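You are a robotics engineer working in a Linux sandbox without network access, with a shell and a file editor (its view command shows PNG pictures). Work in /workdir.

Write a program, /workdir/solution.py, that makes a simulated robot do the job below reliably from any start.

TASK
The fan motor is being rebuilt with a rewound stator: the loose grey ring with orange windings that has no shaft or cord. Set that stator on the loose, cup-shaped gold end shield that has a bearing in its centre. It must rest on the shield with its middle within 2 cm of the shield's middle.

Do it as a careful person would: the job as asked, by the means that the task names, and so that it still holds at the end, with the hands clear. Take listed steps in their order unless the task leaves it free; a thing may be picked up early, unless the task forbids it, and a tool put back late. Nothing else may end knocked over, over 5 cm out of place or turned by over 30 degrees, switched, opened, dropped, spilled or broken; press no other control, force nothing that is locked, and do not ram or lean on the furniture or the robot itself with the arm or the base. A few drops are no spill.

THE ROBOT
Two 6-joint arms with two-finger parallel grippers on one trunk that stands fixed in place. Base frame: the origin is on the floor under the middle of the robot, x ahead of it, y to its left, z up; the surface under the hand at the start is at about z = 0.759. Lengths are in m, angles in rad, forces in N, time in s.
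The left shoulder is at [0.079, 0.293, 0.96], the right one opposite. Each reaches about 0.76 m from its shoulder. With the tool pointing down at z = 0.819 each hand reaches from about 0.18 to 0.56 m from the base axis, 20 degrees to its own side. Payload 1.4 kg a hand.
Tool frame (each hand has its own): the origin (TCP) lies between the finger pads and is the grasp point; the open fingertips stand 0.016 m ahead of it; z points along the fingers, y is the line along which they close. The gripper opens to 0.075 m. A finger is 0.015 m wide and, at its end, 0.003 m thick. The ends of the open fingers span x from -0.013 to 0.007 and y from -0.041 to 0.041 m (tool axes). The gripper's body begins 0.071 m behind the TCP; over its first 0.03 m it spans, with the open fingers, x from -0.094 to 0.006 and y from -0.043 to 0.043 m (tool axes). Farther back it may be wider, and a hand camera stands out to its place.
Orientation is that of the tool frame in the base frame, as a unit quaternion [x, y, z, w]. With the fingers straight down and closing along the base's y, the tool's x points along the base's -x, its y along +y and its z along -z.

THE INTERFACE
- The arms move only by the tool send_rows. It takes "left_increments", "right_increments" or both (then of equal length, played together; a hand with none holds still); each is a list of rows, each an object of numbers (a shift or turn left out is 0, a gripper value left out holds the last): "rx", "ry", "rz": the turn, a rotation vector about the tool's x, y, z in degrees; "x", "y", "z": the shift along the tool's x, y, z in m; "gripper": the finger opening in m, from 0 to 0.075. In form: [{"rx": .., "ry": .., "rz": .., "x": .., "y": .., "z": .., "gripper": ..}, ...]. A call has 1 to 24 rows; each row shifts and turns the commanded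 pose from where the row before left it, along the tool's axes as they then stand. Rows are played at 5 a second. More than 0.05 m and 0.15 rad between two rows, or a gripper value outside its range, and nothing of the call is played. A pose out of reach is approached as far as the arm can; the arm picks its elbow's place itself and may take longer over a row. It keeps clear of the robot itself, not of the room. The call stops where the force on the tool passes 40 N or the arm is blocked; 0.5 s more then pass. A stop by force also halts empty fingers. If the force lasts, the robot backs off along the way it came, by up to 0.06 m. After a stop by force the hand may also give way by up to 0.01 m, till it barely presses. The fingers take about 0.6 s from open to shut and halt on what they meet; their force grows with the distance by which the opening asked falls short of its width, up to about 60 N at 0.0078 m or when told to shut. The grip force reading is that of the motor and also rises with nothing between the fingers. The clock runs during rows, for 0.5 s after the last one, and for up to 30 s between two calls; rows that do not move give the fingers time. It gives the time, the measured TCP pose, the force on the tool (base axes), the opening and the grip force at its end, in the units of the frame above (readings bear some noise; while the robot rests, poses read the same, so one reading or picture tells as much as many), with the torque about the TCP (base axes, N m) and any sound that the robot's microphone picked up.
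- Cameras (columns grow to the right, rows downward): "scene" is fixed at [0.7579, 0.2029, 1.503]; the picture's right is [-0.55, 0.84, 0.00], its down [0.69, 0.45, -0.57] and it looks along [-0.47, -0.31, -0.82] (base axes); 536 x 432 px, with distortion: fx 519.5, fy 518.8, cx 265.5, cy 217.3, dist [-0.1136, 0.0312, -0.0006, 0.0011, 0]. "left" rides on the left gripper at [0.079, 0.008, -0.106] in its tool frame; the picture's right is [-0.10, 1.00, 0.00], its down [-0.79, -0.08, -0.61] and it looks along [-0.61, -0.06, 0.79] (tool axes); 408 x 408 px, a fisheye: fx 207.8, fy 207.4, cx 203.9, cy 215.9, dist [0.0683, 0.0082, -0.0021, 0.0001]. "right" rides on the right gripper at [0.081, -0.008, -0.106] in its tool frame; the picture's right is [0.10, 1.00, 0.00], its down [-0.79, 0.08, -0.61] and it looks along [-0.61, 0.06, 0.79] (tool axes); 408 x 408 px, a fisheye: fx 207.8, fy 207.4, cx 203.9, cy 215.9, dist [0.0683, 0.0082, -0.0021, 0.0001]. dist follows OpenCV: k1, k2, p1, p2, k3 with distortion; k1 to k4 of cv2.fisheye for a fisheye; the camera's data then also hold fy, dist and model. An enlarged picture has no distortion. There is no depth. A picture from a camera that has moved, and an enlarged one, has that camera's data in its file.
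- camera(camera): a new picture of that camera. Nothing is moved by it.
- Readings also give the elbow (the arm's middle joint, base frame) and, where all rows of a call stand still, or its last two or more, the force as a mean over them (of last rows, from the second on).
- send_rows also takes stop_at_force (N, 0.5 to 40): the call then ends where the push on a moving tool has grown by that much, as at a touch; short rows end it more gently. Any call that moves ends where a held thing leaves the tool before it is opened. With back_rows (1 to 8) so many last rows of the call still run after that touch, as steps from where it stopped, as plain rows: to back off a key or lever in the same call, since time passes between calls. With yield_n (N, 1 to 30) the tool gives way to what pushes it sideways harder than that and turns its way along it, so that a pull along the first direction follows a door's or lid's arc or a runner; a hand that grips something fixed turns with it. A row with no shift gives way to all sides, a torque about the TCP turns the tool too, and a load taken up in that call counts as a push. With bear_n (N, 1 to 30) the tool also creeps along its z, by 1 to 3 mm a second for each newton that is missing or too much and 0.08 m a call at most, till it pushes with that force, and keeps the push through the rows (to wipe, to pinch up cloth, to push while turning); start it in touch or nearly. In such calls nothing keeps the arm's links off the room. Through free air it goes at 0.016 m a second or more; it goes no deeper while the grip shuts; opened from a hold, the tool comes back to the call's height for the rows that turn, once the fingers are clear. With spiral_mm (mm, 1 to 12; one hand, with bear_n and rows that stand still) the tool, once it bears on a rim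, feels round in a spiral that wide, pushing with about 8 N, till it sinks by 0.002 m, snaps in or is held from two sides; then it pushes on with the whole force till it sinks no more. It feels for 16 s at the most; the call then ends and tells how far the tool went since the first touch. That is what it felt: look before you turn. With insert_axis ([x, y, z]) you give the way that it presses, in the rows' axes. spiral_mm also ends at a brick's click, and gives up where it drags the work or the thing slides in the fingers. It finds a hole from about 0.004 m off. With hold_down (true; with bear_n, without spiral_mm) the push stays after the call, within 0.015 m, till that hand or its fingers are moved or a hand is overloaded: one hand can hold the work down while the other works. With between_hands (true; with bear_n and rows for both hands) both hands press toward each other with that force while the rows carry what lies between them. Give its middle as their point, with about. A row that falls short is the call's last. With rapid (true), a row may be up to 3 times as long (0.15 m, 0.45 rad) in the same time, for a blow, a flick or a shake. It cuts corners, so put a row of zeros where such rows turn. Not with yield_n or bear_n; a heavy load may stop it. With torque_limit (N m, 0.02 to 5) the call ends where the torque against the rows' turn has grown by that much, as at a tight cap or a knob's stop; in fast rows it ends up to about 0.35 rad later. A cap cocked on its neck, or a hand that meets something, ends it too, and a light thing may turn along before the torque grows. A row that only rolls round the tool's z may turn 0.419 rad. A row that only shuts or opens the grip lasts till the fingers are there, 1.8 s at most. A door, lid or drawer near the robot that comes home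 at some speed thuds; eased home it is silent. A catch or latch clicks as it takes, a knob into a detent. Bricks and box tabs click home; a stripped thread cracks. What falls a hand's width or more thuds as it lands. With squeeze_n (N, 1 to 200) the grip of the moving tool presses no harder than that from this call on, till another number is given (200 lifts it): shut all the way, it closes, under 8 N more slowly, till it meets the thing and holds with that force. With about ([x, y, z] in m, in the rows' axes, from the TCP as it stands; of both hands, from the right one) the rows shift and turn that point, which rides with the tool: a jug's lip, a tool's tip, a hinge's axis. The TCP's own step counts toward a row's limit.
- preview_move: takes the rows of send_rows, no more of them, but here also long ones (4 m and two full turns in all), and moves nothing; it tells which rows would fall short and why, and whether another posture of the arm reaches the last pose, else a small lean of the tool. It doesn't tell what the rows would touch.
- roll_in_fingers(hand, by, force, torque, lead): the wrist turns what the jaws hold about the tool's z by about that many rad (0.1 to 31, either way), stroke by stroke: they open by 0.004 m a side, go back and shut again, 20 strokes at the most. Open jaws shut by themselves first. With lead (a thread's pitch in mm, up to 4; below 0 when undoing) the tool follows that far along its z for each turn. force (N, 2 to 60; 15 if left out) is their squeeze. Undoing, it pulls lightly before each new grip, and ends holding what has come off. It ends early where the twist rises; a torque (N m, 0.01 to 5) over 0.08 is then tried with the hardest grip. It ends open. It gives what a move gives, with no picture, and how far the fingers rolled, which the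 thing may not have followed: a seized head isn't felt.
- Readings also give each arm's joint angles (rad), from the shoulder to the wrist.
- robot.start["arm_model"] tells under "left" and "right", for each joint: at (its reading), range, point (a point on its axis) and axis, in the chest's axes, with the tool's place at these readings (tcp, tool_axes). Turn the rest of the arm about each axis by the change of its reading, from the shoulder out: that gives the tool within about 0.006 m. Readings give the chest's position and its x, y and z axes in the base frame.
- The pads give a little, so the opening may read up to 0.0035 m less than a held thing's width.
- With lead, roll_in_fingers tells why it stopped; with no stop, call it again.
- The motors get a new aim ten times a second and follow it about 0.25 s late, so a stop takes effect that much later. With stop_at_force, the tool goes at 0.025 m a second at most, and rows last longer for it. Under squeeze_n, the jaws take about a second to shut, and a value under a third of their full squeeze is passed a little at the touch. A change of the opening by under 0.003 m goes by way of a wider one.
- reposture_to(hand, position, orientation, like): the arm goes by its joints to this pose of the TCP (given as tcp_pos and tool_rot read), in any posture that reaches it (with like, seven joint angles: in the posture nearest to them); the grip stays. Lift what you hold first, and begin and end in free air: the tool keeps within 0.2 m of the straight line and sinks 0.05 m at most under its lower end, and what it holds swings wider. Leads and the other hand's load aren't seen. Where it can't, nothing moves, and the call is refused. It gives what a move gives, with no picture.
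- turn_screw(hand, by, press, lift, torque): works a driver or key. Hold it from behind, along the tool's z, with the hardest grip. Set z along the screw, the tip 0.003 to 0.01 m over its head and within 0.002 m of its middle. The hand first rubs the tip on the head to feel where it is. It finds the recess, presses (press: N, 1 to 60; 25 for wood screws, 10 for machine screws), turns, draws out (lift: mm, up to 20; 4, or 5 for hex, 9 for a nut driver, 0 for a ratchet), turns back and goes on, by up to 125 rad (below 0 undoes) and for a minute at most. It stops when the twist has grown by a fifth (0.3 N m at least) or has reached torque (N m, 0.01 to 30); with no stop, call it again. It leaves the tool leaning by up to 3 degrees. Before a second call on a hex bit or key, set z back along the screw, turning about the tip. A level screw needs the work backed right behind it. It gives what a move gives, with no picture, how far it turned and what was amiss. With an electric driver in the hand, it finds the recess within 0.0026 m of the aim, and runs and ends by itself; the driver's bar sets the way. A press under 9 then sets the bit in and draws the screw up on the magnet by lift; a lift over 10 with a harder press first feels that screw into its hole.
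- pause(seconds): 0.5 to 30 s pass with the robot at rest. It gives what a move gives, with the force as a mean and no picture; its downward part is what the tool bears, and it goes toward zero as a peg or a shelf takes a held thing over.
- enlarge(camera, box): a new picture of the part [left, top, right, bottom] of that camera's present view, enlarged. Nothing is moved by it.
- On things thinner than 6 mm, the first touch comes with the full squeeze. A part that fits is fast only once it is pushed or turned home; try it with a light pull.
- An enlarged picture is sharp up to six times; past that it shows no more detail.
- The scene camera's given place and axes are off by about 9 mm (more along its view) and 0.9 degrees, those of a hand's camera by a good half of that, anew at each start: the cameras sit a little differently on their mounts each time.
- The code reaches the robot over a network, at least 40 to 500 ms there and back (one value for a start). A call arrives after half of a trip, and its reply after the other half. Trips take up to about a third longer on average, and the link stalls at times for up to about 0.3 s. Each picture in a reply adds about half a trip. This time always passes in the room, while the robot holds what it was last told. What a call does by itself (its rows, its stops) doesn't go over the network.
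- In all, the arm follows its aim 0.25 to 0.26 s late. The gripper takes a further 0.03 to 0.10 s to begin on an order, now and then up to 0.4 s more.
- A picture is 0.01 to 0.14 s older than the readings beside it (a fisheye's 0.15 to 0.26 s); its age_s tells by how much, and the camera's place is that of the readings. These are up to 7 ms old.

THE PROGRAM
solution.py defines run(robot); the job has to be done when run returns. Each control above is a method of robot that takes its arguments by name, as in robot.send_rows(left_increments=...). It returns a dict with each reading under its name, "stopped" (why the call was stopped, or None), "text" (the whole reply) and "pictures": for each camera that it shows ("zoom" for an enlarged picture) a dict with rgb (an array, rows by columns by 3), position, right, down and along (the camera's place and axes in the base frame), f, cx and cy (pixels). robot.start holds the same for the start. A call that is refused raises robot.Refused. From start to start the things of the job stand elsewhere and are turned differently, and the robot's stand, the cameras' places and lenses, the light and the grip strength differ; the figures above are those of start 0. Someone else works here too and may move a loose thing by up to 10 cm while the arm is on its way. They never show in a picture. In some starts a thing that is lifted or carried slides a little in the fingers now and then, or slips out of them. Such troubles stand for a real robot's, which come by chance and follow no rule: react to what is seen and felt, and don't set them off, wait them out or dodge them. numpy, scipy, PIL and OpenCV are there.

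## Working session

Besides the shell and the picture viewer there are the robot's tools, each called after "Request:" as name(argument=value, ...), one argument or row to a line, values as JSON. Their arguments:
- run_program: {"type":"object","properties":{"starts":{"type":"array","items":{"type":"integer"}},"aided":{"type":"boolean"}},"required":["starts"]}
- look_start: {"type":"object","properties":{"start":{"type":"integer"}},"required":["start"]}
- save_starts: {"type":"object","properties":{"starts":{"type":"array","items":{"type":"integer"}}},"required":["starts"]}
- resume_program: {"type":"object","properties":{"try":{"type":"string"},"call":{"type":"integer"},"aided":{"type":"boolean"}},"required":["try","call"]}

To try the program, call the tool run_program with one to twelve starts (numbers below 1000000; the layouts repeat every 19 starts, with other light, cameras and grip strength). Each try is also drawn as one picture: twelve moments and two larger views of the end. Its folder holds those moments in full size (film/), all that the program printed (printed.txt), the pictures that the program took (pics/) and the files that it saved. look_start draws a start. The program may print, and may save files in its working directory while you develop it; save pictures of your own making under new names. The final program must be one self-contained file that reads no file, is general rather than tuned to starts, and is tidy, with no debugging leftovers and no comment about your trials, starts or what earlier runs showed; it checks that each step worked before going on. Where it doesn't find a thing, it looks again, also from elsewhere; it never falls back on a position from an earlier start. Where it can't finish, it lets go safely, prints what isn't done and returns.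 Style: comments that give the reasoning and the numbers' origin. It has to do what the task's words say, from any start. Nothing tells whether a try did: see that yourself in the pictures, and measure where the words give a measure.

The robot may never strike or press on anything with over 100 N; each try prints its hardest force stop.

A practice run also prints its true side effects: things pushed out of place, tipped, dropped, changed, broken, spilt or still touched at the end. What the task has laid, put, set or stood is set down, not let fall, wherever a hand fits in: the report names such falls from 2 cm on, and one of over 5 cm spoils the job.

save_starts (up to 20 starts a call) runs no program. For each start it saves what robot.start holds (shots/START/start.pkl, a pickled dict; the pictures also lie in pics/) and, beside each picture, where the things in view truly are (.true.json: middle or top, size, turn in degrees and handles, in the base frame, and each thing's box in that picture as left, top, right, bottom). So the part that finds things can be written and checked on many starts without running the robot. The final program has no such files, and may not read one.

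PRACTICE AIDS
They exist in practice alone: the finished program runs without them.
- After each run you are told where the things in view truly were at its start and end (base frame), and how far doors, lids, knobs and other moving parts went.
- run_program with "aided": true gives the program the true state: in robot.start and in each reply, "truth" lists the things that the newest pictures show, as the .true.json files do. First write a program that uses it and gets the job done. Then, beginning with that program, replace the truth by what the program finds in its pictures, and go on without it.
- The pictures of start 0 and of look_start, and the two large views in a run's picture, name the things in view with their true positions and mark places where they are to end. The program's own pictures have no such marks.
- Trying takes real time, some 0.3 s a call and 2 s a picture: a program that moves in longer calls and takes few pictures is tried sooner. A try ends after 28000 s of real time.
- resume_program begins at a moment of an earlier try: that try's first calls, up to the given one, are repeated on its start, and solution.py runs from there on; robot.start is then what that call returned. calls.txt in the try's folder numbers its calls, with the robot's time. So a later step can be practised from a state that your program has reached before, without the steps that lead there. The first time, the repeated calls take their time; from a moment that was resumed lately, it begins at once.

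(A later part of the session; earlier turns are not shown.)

View /workdir/dev/a.png

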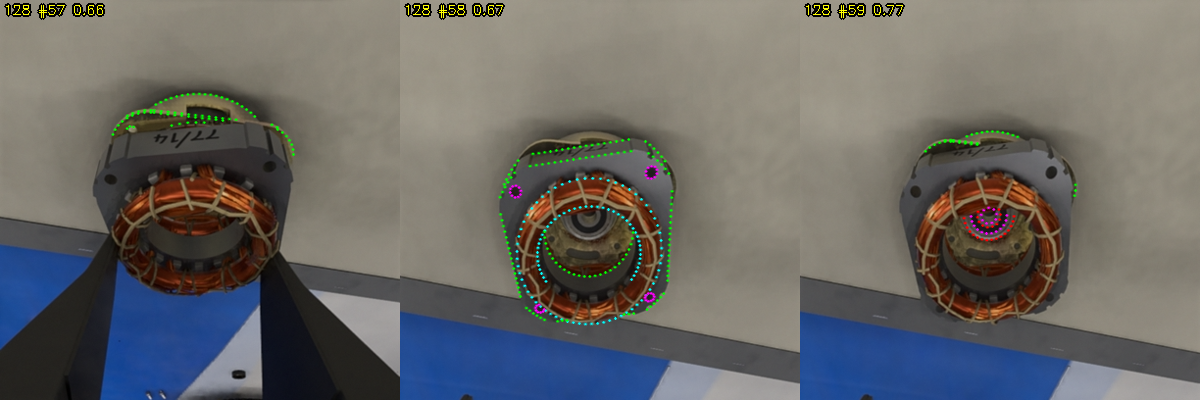

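```bash
cd /workdir && cat mk.sh && wc -l src/* && cat src/b_robot.py
```

```text
#!/bin/sh
# mk.sh dev : with logging;  mk.sh : the final program
cd /workdir
if [ "$1" = dev ]; then cat src/a_vision.py src/b_robot.py src/c_job.py src/z_dev.py $2 > solution.py; else cat src/a_vision.py src/b_robot.py src/c_job.py > solution.py; fi
python3 -c "import ast;ast.parse(open('solution.py').read())"
  541 src/a_vision.py
  204 src/b_robot.py
  405 src/c_job.py
   17 src/x_exp.py
   13 src/x_prev.py
   58 src/z_dev.py
 1238 total


# ---------------------------------------------------------------- The robot

class Camera:
    """The scene camera, or the one that an arm carries."""

    def __init__(self, robot, name, arm=None):
        self.robot, self.name, self.arm = robot, name, arm
        self.lens = robot.start["pictures"][name]
        axes = np.array([self.lens[k] for k in ("right", "down", "along")], float).T
        self.mount = Pose(Rotation.from_matrix(axes).as_matrix(), self.lens["position"])
        if arm:
            self.mount = arm.tool.inverse() * self.mount

    def view(self, picture):
        if not self.arm:
            return View(picture, self.mount)
        return View(picture, self.arm.tool * self.mount, [(Fingers(self.arm.opening), self.arm.tool)])

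    def whole(self):
        return self.view(self.robot.camera(camera=self.name)["pictures"][self.name])

    def zoom(self, point, half):
        """An enlarged view that reaches half (m) to each side of a point; None if that is out of sight."""
        if self.arm:
            self.arm.settle()
        wide = self.view(self.lens)
        middle, reach = wide.project(point), half * wide.scale(point)
        if not wide.covers(middle):
            return None
        box = np.r_[np.maximum(middle - reach, 0), np.minimum(middle + reach, wide.size)]
        return self.view(self.robot.enlarge(camera=self.name, box=[int(v) for v in box])["pictures"]["zoom"])


def tool_axes(yaw, lean):
    """Fingers down, but leaning towards the heading yaw; they close across that heading."""
    return turn(UP * yaw) @ turn([0, np.pi - lean, 0])


def rows_along(poses):
    steps = [before.inverse() * after for before, after in zip(poses, poses[1:])]
    return [dict(zip(("x", "y", "z", "rx", "ry", "rz"), np.r_[s.pos, rotvec(s.rot) / DEG].tolist())) for s in steps]


class Arm:
    """One arm, aimed so that the tool, rather than the command, arrives at a goal."""
    # How far each joint trails its command by friction (rad), from sweeping it to and fro.
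    FRICTION = np.array([3, 8, 6, 5, 4, 4]) * 1e-3
    # The stator's 4 N over each joint's stiffness (N m/rad): the sag per metre of lever.
    GIVE = 4.0 / np.array([80, 80, 80, 10, 10, 10])
    OPEN = 0.075

    def __init__(self, robot, hand):
        self.robot, self.hand, self.reading = robot, hand, robot.start
        model = robot.start["arm_model"][hand]
        limits = np.array(model["range"])
        self.free = limits[:, 1] > limits[:, 0]  # The model lists a seventh joint that is fixed.
        self.limits = limits[self.free].T
        self.limits[0, 2] = 0.4  # By the model the elbow is straight at 0.24, where it cannot be steered.
        self.home, self.points, self.axes = (np.array(model[k])[self.free] for k in ("at", "point", "axis"))
        self.chest = Pose(np.array(robot.start["chest axes"]).T, robot.start["chest position"])
        self.home_tool = Pose(np.array(model["tool_axes"]).T, model["tcp"])
        self.base = self.chest(self.points[0])
        self.skew = np.eye(3)  # The tool's true axes in those that are read; see level().
        self.start = self.tool
        self.camera = Camera(robot, hand, self)
        self.folded = self.calibrated = False
        self.reset_aim()

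    def reset_aim(self):
        """Take the command to be where the arm is, as at the start or after a stop."""
        self.aim, self.way, self.load = self.joints, np.zeros(6), 0.0

    @property
    def tool(self):
        rot = Rotation.from_quat(self.reading[self.hand + "_tool_rot"]).as_matrix()
        return Pose(rot @ self.skew, self.reading[self.hand + "_tcp_pos"])

    @property
    def joints(self):
        return np.array(self.reading[self.hand + "_joint angles"])[self.free]

    @property
    def opening(self):
        return self.reading[self.hand + "_opening"]

    @property
    def presses(self):
        """Whether the tool is pushed up: in free air the stator's weight, less friction, reads -1 to -5 N."""
        return self.reading[self.hand + "_wrist_force"][2] > 1.0

    def forward(self, joints):
        """The tool's pose as the robot would read it at these joint angles, and its Jacobian."""
        pose, axes, points = self.chest, [], []
        for rot, axis, point in zip(turn(self.axes * (joints - self.home)[:, None]), self.axes, self.points):
            axes.append(pose.rot @ axis)
            points.append(pose(point))
            pose = pose * Pose(rot, point - rot @ point)
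        tool = pose * self.home_tool
        return tool, np.hstack([np.cross(axes, tool.pos - np.array(points)), axes]).T

    def inverse(self, goal, joints):
        """The joint angles near the given ones that come nearest to a goal, and by how much they miss."""
        goal = Pose(goal.rot @ self.skew.T, goal.pos)
        weights = np.array([1, 1, 1, 0.2, 0.2, 0.2])  # A radian counts as the hand's length.
        best = least_squares(lambda q: weights * (self.forward(q)[0] - goal), np.clip(joints, *self.limits),
                             lambda q: weights[:, None] * self.forward(q)[1], self.limits, xtol=1e-5, max_nfev=30)
        return best.x, np.linalg.norm(best.fun)

    def reaches(self, goal, elbow):
        """Whether a goal can be had with the elbow at this angle or more, and no joint at its stop."""
        joints, miss = self.inverse(goal, self.home)
        return miss < MM and joints[2] > elbow and abs(joints - self.limits).min() > 0.1

    def clears(self, goals):
        """Whether the robot says that the hand gets through these poses without meeting the robot itself."""
        poses = [self.forward(self.aim)[0]] + [Pose(goal.rot @ self.skew.T, goal.pos) for goal in goals]
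        return "fall short" not in self.robot.preview_move(**{self.hand + "_increments": rows_along(poses)})["text"]

    def send(self, rows):
        self.reading = self.robot.send_rows(**{self.hand + "_increments": rows})
        trouble = self.reading["stopped"] or "out of reach" in self.reading["text"] and "out of reach"
        if trouble:
            self.reset_aim()
            raise Setback(f"the {self.hand} arm did not get through ({trouble})")

    def shift_aim(self, aim, speed):
        """Lead the command along a straight line to the pose of these joint angles."""
        start = self.forward(self.aim)[0]
        delta = self.forward(aim)[0] - start
        # Five rows a second, each well within the limit of 0.15 rad; long moves begin and end softly.
        count = int(max(np.linalg.norm(delta[:3]) * 5 / speed, np.linalg.norm(delta[3:]) / 0.1)) + 1
        shares = np.r_[0.4, np.ones(count), 0.4] if count > 2 else np.ones(count)
        rows = rows_along([start.nudged(delta * share) for share in np.cumsum(np.r_[0, shares]) / shares.sum()])
        self.folded = False
        for first in range(0, len(rows), 24):
            self.send(rows[first:first + 24])
        self.aim = aim

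    def sag(self, joints, load):
        return load * self.GIVE * self.forward(joints)[1][2]

    def move(self, goal, speed, within=None, load=None):
        """Go to a goal in a straight line; with within (m), correct up to twice more.

        The command leads the goal by the sag under the load (1: the stator), by the friction of each
        joint in the way that it goes, and by whatever else the tool trails it now. So against
        something solid, each move presses harder by its own length, at 0.2 to 0.6 N a millimetre.
        """
        load = self.load if load is None else load
        for _ in range(3 if within else 1):
            now, target = (self.inverse(pose, self.joints)[0] for pose in (self.tool, goal))
            rest = self.aim - now - self.sag(now, self.load) - self.way * self.FRICTION
            # Less than 1.5 mrad is within the rounding of the readings and no reason to reverse.
            self.way = np.where(abs(target - now) > 1.5e-3, np.sign(target - now), self.way)
            self.load = load
            self.shift_aim(target + self.sag(target, load) + self.way * self.FRICTION + rest, speed)
            if not within or np.linalg.norm(goal.pos - self.tool.pos) < within:
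                return

    def relax(self):
        """Bring the command to where the arm is, so that it does not spring when it lets go."""
        self.shift_aim(self.joints, 0.03)
        self.way, self.load = np.zeros(6), 0.0

    def grip(self, opening):
        self.send([{"gripper": opening}, {}])

    def settle(self):
        """A fisheye's picture is up to 0.26 s old, so the arm has to have stood still that long."""
        self.reading = self.robot.pause(seconds=0.5)

    def fold(self):
        """Draw the hand up and back over the shoulder, out of the other arm's way."""
        if self.folded:
            return
        joints = np.r_[self.joints[0], -0.85, 2.15, 1.3, np.pi / 2, 0.0]
        tool, like = self.forward(joints)[0], np.zeros(len(self.free))
        like[self.free] = joints
        self.reading = self.robot.reposture_to(
            hand=self.hand, position=tool.pos.tolist(), like=like.tolist(),
            orientation=Rotation.from_matrix(tool.rot).as_quat().tolist())
        self.reset_aim()
        if self.reading["stopped"]:
            raise Setback(f"the {self.hand} arm was stopped: {self.reading['stopped']}")
        self.folded = True

    def calibrate(self):
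        """Shift the camera's mount until it sees the fingers where they are; it is up to 2 cm off."""
        view = self.camera.zoom(self.tool(Fingers.TIP), 62 * MM)
        view.screens.clear()
        fingers = Fingers(self.opening)
        score, seen = fit(view, fingers, scan(view, fingers, self.tool, 13 * MM, 18 * MM)[1], 0.002)
        if score > TRUSTED:
            mount = self.camera.mount
            self.camera.mount, self.calibrated = Pose(mount.rot, mount.pos - self.tool.local(seen.pos)), True

    def level(self, seen):
        """Use a part that stands upright as a spirit level for the hand; gives the part's righted pose."""
        tool = self.tool
        # By way of a rotation vector, so that rounding errors cannot build up in it.
        self.skew = turn(rotvec(self.skew @ tool.rot.T @ swing(seen.axis, UP) @ tool.rot))
        return self.tool * tool.inverse() * seen
```

```bash
cd /workdir && cat src/c_job.py
```

```text
# ---------------------------------------------------------------- The job

# Where the middle of the upper winding is pinched, in the tool frame. This centres it on the pads
# and leaves the fingertips 1 to 3 mm over the stack at any lean that is used.
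PINCH = np.array([0, 0, 10.7]) * MM
HELD = (54 * MM, 68 * MM)  # Openings that mean the winding: 64 mm wide, less the give of the pads.
# A lean of 20 degrees keeps the gripper's body from overhanging the stator, and lets the camera look
# under it. More lean reaches farther, until at 48 degrees the camera comes down to the height of
# the parts; less lean keeps the hand and its sight off the robot's own stand.
LEANS = np.array([20, 24, 28, 32, 36, 40, 44, 48, 10, 0, -10]) * DEG
# The least elbow angle, and the radius round a part that the stand may not hide. The first pair
# leaves 4 cm of reach to spare, the second 1 cm; the straighter the arm, the worse it aims.
EASY, TIGHT = (1.0, 36 * MM), (0.6, 10 * MM)
CARRY = 38 * MM  # Height of the stator's foot: 14 mm more than the shield, yet no great fall.
BEYOND = 40 * MM  # Held this far past the shield, the stator lets the camera see the bearing.
BESIDE = 0.10  # At this distance the parts' corners are 1 cm apart.
TILT = 8 * DEG  # For the entry; the winding's 1 mm of play in the cup allows 15 degrees.
# Where the tool has to get at a place: how far past it, how high over the bench, how much tilted.
TO_PASS = [(0.0, 0.075, 0.0)]
TO_STAND = [(0.0, 0.10, 0.0), (0.0, 0.043, 0.0)]
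TO_ENTER = [(BEYOND, 0.085, 0.0), (0.0, 0.085, TILT), (0.0, 0.05, TILT), (0.0, 0.05, 0.0)]
SEATED = (STATOR.STACK - STATOR.REST) / MM  # The foot over the cup's mouth with the stack on the flange, in mm.
ASKEW = 11 * DEG  # A part that seems tilted by more truly is: hand and camera together err by 8 at most.
NEAREST = 0.25  # Nearer to the shoulder's axis, the hand's camera would meet the arm's own foot.
ROUNDS = 8


def upright(pose):
    return angle_between(pose.axis, UP) < ASKEW


class Job:
    def __init__(self, robot):
        self.arms = [Arm(robot, "right"), Arm(robot, "left")]
        self.scene = Camera(robot, "scene")
        self.arm = None  # The working arm, with its lean and the heading of its tool.
        self.lean = self.yaw = 0.0
        self.stator = self.shield = None  # Their poses as last seen.
        self.grasp = None  # The stator's pose in the tool frame while it is held.
        self.bench = BENCH_Z  # Its height as the working arm reads it.
        self.source = None  # Where the stator last stood on the bench.

    # ------------------------------------------------------------ Searching

    def genuine(self, view, part, score, pose):
        """Whether a fit is of the part itself, and not of clutter or of a part that is like it."""
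        if part is SHIELD:  # Other gold cups have no bearing, whose races are half as bright again as its seal.
            return score > TRUSTED and upright(pose) and SHIELD.bearing_contrast(view, pose) > 0.2
        # The old motor's stator lies on its side. Only the shield can hold the loose one askew.
        on_shield = self.shield and level_distance(pose.pos, self.shield.pos) < BESIDE
        return score > (TRUSTED if upright(pose) or on_shield else SURE) and pose.axis @ UP > np.cos(35 * DEG)

    def search(self, part, cameras):
        """The part's pose from whichever of these cameras shows it, or None."""
        middle = np.array([0.4, 0.0, BENCH_Z + part.REST])  # 0.7 m round this covers both arms' reach.
        likely = [(strength, camera, point) for camera in cameras
                  for strength, point in spot(camera.whole(), part, middle, 0.7, 4)
                  if min(level_distance(point, arm.base) for arm in self.arms) < 0.74]
        for _, camera, point in sorted(likely, key=lambda entry: -entry[0])[:5]:
            view = camera.zoom(point, 80 * MM)
            if view:
                score, pose = locate(view, part, Pose(np.eye(3), point), 30 * MM)
                if self.genuine(view, part, score, pose):
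                    return view.at_height(pose, middle[2]) if upright(pose) else pose
        return None

    def cameras(self):
        return [self.scene] + [arm.camera for arm in self.arms if not arm.folded]

    def find(self, part):
        """Search with empty hands: as they stand, with them out of the way, then looking about."""
        pose = self.search(part, self.cameras())
        if pose:
            return pose
        for arm in self.arms:
            arm.fold()
        pose = self.search(part, [self.scene])
        if pose:
            return pose
        for arm in self.arms:
            for yaw in (0, -50, 50):  # A hand's starting place is known to be free; it turns there.
                arm.move(Pose(tool_axes(yaw * DEG, 10 * DEG), arm.start.pos), 0.15)
                pose = self.search(part, [arm.camera])
                if pose:
                    return pose
            arm.fold()
        raise Setback(f"the {part.name} is nowhere to be seen")

    # ------------------------------------------------------------ Choosing a posture

    def approaches(self, arm, point, lean, stations, margins):
        """The headings, each with its tool poses, at which the arm reaches and sees a place."""
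        elbow, radius = margins
        place, found = np.r_[point[:2], self.bench], []
        ring = place + circle(radius, STATOR.REST, 12)[0]
        for aside in (0, -15, 15, -30, 30, -45, 45):
            yaw = np.arctan2(*(place - arm.base)[1::-1]) + aside * DEG
            poses = [Pose(tool_axes(yaw, lean - tilt), place + past * heading(yaw) + height * UP)
                     for past, height, tilt in stations]
            if not any(screened(STAND, ring, pose(arm.camera.mount.pos), 0.0).any() for pose in poses):
                if not all(arm.reaches(pose, elbow) for pose in poses):
                    break  # Turning farther aside would only shorten the reach.
                found.append((yaw, poses))
        return found

    @staticmethod
    def first_clear(arm, approaches):
        return next((yaw for yaw, poses in approaches if arm.clears(poses)), None)

    def choose_posture(self):
        """The arm and the lean that serve both parts, or failing that, the stator alone."""
        stator, shield = self.stator.pos, self.shield.pos
        arms = sorted(self.arms, key=lambda arm: max(level_distance(p, arm.base) for p in (stator, shield)))
        # The arms place things up to 3 cm apart, so the one that has begun goes on if it can.
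        groups = [[self.arm], arms] if self.arm else [arms]
        options = ((both, margins, lean, arm) for both in (True, False) for group in groups
                   for margins, lean, arm in product((EASY, TIGHT), LEANS, group))
        for both, margins, lean, arm in options:
            places = [self.approaches(arm, stator, lean, TO_STAND, margins)]
            if both and places[0]:
                places.append(self.approaches(arm, shield, lean, TO_ENTER, margins))
            if all(places):
                self.arms[arm is self.arms[0]].fold()
                yaws = [self.first_clear(arm, place) for place in places]
                if None not in yaws:
                    self.arm, self.lean, self.yaw = arm, lean, yaws[0]
                    return
        raise Setback("the stator is out of reach")

    def heading_for(self, point, stations):
        """The working arm's heading for a place, at the lean that keeps the held stator level."""
        lean = np.arctan2(-self.grasp.axis[0], -self.grasp.axis[2])
        for margins in (EASY, TIGHT):
            yaw = self.first_clear(self.arm, self.approaches(self.arm, point, lean, stations, margins))
            if yaw is not None:
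                return yaw
        raise Setback(f"the {self.arm.hand} arm does not reach on with this grip")

    # ------------------------------------------------------------ Picking up

    def on_bench(self, stator):
        """Whether the stator stands upright and free of the shield; each is 72 mm across."""
        return level_distance(stator.pos, self.shield.pos) > 65 * MM and upright(stator)

    def pinch_pose(self):
        rot = swing(UP, self.stator.axis) @ tool_axes(self.yaw, self.lean)
        return Pose(rot, self.stator(STATOR.COIL_Z * UP) - rot @ PINCH)

    def see_stator(self, half, measure=track):
        """Measure the standing stator with the hand's camera; False if it is not where it was."""
        view = self.arm.camera.zoom(self.stator.pos, half)
        score, pose = measure(view, STATOR, self.stator) if view else (0.0, self.stator)
        if not self.genuine(view, STATOR, score, pose):
            return False
        self.stator = self.arm.level(pose) if self.on_bench(pose) else pose
        return True

    def hover(self):
        """Bring the open hand 10 cm over the stator, following it if it has been moved."""
        for _ in range(4):
            self.choose_posture()
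            over = self.stator.pos
            self.arm.move(self.pinch_pose().raised(0.10), 0.15)
            self.arm.calibrate()
            if not self.see_stator(95 * MM, partial(locate, radius=70 * MM)):
                self.stator = self.find(STATOR)
            elif level_distance(self.stator.pos, over) < 30 * MM and self.arm.calibrated:
                return
        raise Setback("the hand's camera does not make out the stator and the fingers")

    def pick_up(self):
        self.hover()
        arm = self.arm
        # The open fingers clear the winding by 5 mm a side: line up 3 cm over it, then go down.
        for height, tolerance in ((30 * MM, [4, 2.5, 6]), (0.0, [3, 3.5, 2])):
            for _ in range(5):
                arm.move(self.pinch_pose().raised(height), 0.05, within=2 * MM)
                if not self.see_stator(62 * MM):
                    raise Setback("the stator is no longer under the hand")
                miss = (arm.tool.pos - self.pinch_pose().raised(height).pos) @ turn(UP * self.yaw)
                if (abs(miss) < np.array(tolerance) * MM).all():
                    break
                if not height and abs(miss[1]) > 6 * MM:
                    raise Setback("the stator is not between the fingers")
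            else:
                raise Setback("the hand does not settle at the stator")
        self.grasp = arm.tool.inverse() * self.stator
        if self.on_bench(self.stator) or self.source is None:
            self.source = self.foot
            self.bench = self.source[2]
        arm.grip(0.0)
        self.see_held()
        self.lift()
        self.see_held()

    # ------------------------------------------------------------ Carrying

    @property
    def foot(self):
        return (self.arm.tool * self.grasp)(STATOR.FOOT)

    def feel_held(self):
        if not HELD[0] < self.arm.opening < HELD[1]:
            raise Setback("the stator is not in the fingers")

    def see_held(self, point=None, half=65 * MM):
        """Measure the stator in the fingers, where it may have slid; gives the view."""
        self.feel_held()
        arm = self.arm
        view = arm.camera.zoom((arm.tool * self.grasp).pos if point is None else point, half)
        score, pose = track(view, STATOR, arm.tool * self.grasp) if view else (0.0, None)
        self.feel_held()
        if score < TRUSTED:
            raise Setback("the stator cannot be made out in the fingers")
        self.grasp = arm.tool.inverse() * pose
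        # The pads cover some 12 mm of the winding; half of that off, a fresh grip is safer.
        slid = np.linalg.norm(self.grasp(STATOR.COIL_Z * UP) - PINCH)
        if slid > 7 * MM or angle_between(self.grasp.axis, tool_axes(0, self.lean)[2]) > 15 * DEG:
            raise Setback("the stator has slid in the fingers")
        view.screens.append((STATOR, pose))
        return view

    def bring(self, foot, speed, tilt=0.0, **options):
        """Move the held stator's foot to a point, level or with its far side tilted down."""
        rot = tool_axes(self.yaw, self.lean)
        rot = swing(rot @ self.grasp.axis, UP * np.cos(tilt) + heading(self.yaw) * np.sin(tilt)) @ rot
        self.arm.move(Pose(rot, foot - rot @ self.grasp(STATOR.FOOT)), speed, **options)

    def lift(self):
        """Raise the foot straight up to the height for carrying, unless it is there already."""
        rise = self.bench + CARRY - self.foot[2]
        if rise > 2 * MM:
            self.arm.move(self.arm.tool.raised(rise), 0.04, within=4 * MM, load=1.0)

    def carry(self, point, stations, look=True):
        """Take the stator to the first of these stations, by short legs, so that a slip shows early."""
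        self.lift()
        legs = int(level_distance(self.foot, point) / 0.15) + 1
        for place in np.linspace(self.foot, point, legs + 1)[1:-1]:
            out = (place - self.arm.base) * [1, 1, 0]
            place += unit(out) * max(0.0, NEAREST - np.linalg.norm(out))
            self.yaw = self.heading_for(place, TO_PASS)
            self.bring(np.r_[place[:2], self.bench + CARRY], 0.1, within=6 * MM)
            if look:
                self.see_held()
        self.yaw = self.heading_for(point, stations)
        self.bring(np.r_[point[:2], self.bench + CARRY] + stations[0][0] * heading(self.yaw), 0.1, within=6 * MM)

    def reach_shield(self):
        """Hold the stator just past the shield and measure that whole, following it if it has been moved."""
        for aside in (0, 0, 1, -1, 0):
            # Where it is not seen, the stator may hide it; so the next looks are from either side.
            aim = self.shield.pos
            self.carry(aim + aside * 60 * MM * heading(self.yaw + np.pi / 2), TO_ENTER)
            view = self.see_held(aim + 15 * MM * heading(self.yaw), 85 * MM)
            score, pose = locate(view, SHIELD, self.shield, 40 * MM)
            if score > TRUSTED and upright(pose):
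                self.shield = self.arm.level(pose)
                self.bench = self.shield.pos[2] - SHIELD.REST
                if not aside and level_distance(self.shield.pos, aim) < 25 * MM:
                    return
            else:
                self.shield = self.search(SHIELD, self.cameras()) or self.shield
        raise Setback("the hand's camera does not make out the end shield")

    # ------------------------------------------------------------ Setting down

    def step_to(self, offset, speed=0.015, tilt=TILT):
        """Bring the foot to an offset from the middle of the cup's mouth, and see where it has got to.

        Both are in mm: ahead, to the left, up. With the two parts in one picture, that is good to
        1 mm. If too little of the shield shows, it is taken to be where it was last seen.
        """
        axes = turn(UP * self.yaw)
        self.bring(self.shield.pos + axes @ offset * MM, speed, tilt)
        view = self.see_held(self.shield.pos + 15 * MM * UP, 70 * MM)
        score, pose = follow(view, SHIELD, self.shield)
        if score > SURE:
            self.shield = pose
        return (self.foot - self.shield.pos) @ axes / MM

    def dip(self):
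        """Hang the tilted winding's far side into the mouth, 5 mm short of its middle; gives the offset.

        There it has room to spare. The arm ends each step up to 4 mm too high or low, hence the repeats.
        """
        x, y, z = self.step_to([-5, 0, 15], 0.05)
        for _ in range(5):
            if abs(y) > 1.5 or abs(x + 5) > 4:
                x, y, z = self.step_to([np.clip(x, -7, -3), 0, max(z, 11)])
        x, y, z = self.step_to([-5, 0, 0], 0.02)
        for _ in range(4):
            if z > 2 or abs(y) > 1.3:
                x, y, z = self.step_to([min(x, -4), 0, z - 4 * (z > 2)])
        return x, y, z

    def enter(self):
        """One try at letting the lower winding into the cup; whether the stack then lies on the flange.

        It has under 1 mm of play, less than the arm can aim. But once it dips in and is pushed ahead,
        the round wall centres it, if it is less than 2 mm off to the side. At -5 its near side comes
        down to the rim. Pressed on from there it would wedge, so it is levelled first.
        """
        x, y, z = self.dip()
        if z > 3 or abs(y) > 2.5:
            return False
        x, y, z = self.step_to([5, -0.5 * y, -5.5], 0.012)
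        for _ in range(3):
            if x > 4:  # It has ridden over the far rim.
                return False
            if x < -1 or (z > -4 and not self.arm.presses):
                x, y, z = self.step_to([x + 3, 0, min(z, -5.5)], 0.012)
        x, y, z = self.step_to([x + 1, y, z - 1], tilt=0.0)
        for _ in range(6):
            before = z
            x, y, z = self.step_to([x, y, max(z - 6, SEATED - 3)], tilt=0.0)
            if z > before - 1.5 and (z < SEATED + 3 or self.arm.presses):
                break
        return abs(z - SEATED) < 4 and np.hypot(x, y) < 5

    def set_on_shield(self):
        for _ in range(5):
            self.reach_shield()
            if self.enter():
                return self.release()
        raise Setback("the winding does not go into the cup")

    def put_aside(self):
        """Stand the held stator on the bench: here, beside the shield, or else where it came from."""
        away = unit((self.source - self.shield.pos) * [1, 1, 0])
        free = level_distance(self.foot, self.shield.pos) > BESIDE
        for place in (self.foot if free else self.shield.pos + BESIDE * away, self.source):
            with suppress(Setback):
                self.carry(place, TO_STAND, look=False)
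                return self.set_down()
        self.set_down()

    def set_down(self):
        """Lower the stator by steps until the tool stays well behind: then something bears it."""
        arm, top = self.arm, self.arm.tool.pos[2]
        for depth in np.arange(6, 120, 6) * MM:
            arm.move(arm.tool.raised(-6 * MM), 0.03)
            if arm.tool.pos[2] - (top - depth) > 14 * MM or arm.opening < HELD[0] / 2:
                return

    def release(self):
        """Open the hand without a jerk and lift it straight off the winding."""
        arm = self.arm
        if self.grasp:
            self.stator, self.grasp = arm.tool * self.grasp, None
        arm.relax()
        arm.grip(Arm.OPEN)
        if arm.tool.pos[2] < self.bench + 0.12:
            arm.move(arm.tool.raised(30 * MM), 0.03)
            arm.move(arm.tool.raised(60 * MM), 0.08)

    # ------------------------------------------------------------ The whole

    def check(self):
        """With the hand clear, measure both parts once more; gives how far the stator is off centre."""
        view = self.arm.camera.zoom(self.stator.pos, 75 * MM)
        score, stator = track(view, STATOR, self.stator) if view else (0.0, None)
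        if score < TRUSTED:
            raise Setback("the stator is not where it was let go")
        view.screens.append((STATOR, stator))
        score, shield = follow(view, SHIELD, Pose(self.shield.rot, stator(-STATOR.STACK * UP)))
        # Seated, the stator's middle is 7 mm over the mouth; wedged askew 17, and on the rim 23.
        x, y, z = shield.local(stator.pos)
        if score < TRUSTED or np.hypot(x, y) > 6 * MM or z > 12 * MM:
            raise Setback("the stator does not lie flat in the end shield")
        return np.hypot(x, y)

    def attempt(self):
        self.stator = self.find(STATOR)
        # A shield that the stator lies on is hidden; it is measured again once that is lifted.
        if not self.shield or self.on_bench(self.stator):
            self.shield = self.find(SHIELD)
        self.pick_up()
        self.set_on_shield()
        return self.check()

    def recover(self):
        """Leave the hand empty, open and clear, letting nothing fall."""
        if self.arm and not self.arm.folded:
            if self.grasp and self.arm.opening > HELD[0] / 2:
                with suppress(Setback):
                    self.put_aside()
            self.release()


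def run(robot):
    job, trouble = Job(robot), None
    for round_ in range(ROUNDS + 1):
        try:
            if trouble:
                job.recover()
            if round_ < ROUNDS:
                print(f"Done: the stator rests in the end shield, {job.attempt() / MM:.0f} mm off its middle.")
                return
        except (Setback, robot.Refused) as setback:
            trouble = setback
            print(f"Setback: {trouble}.")
    print(f"Not done: the stator is not seated on the end shield, as {trouble}.")
```

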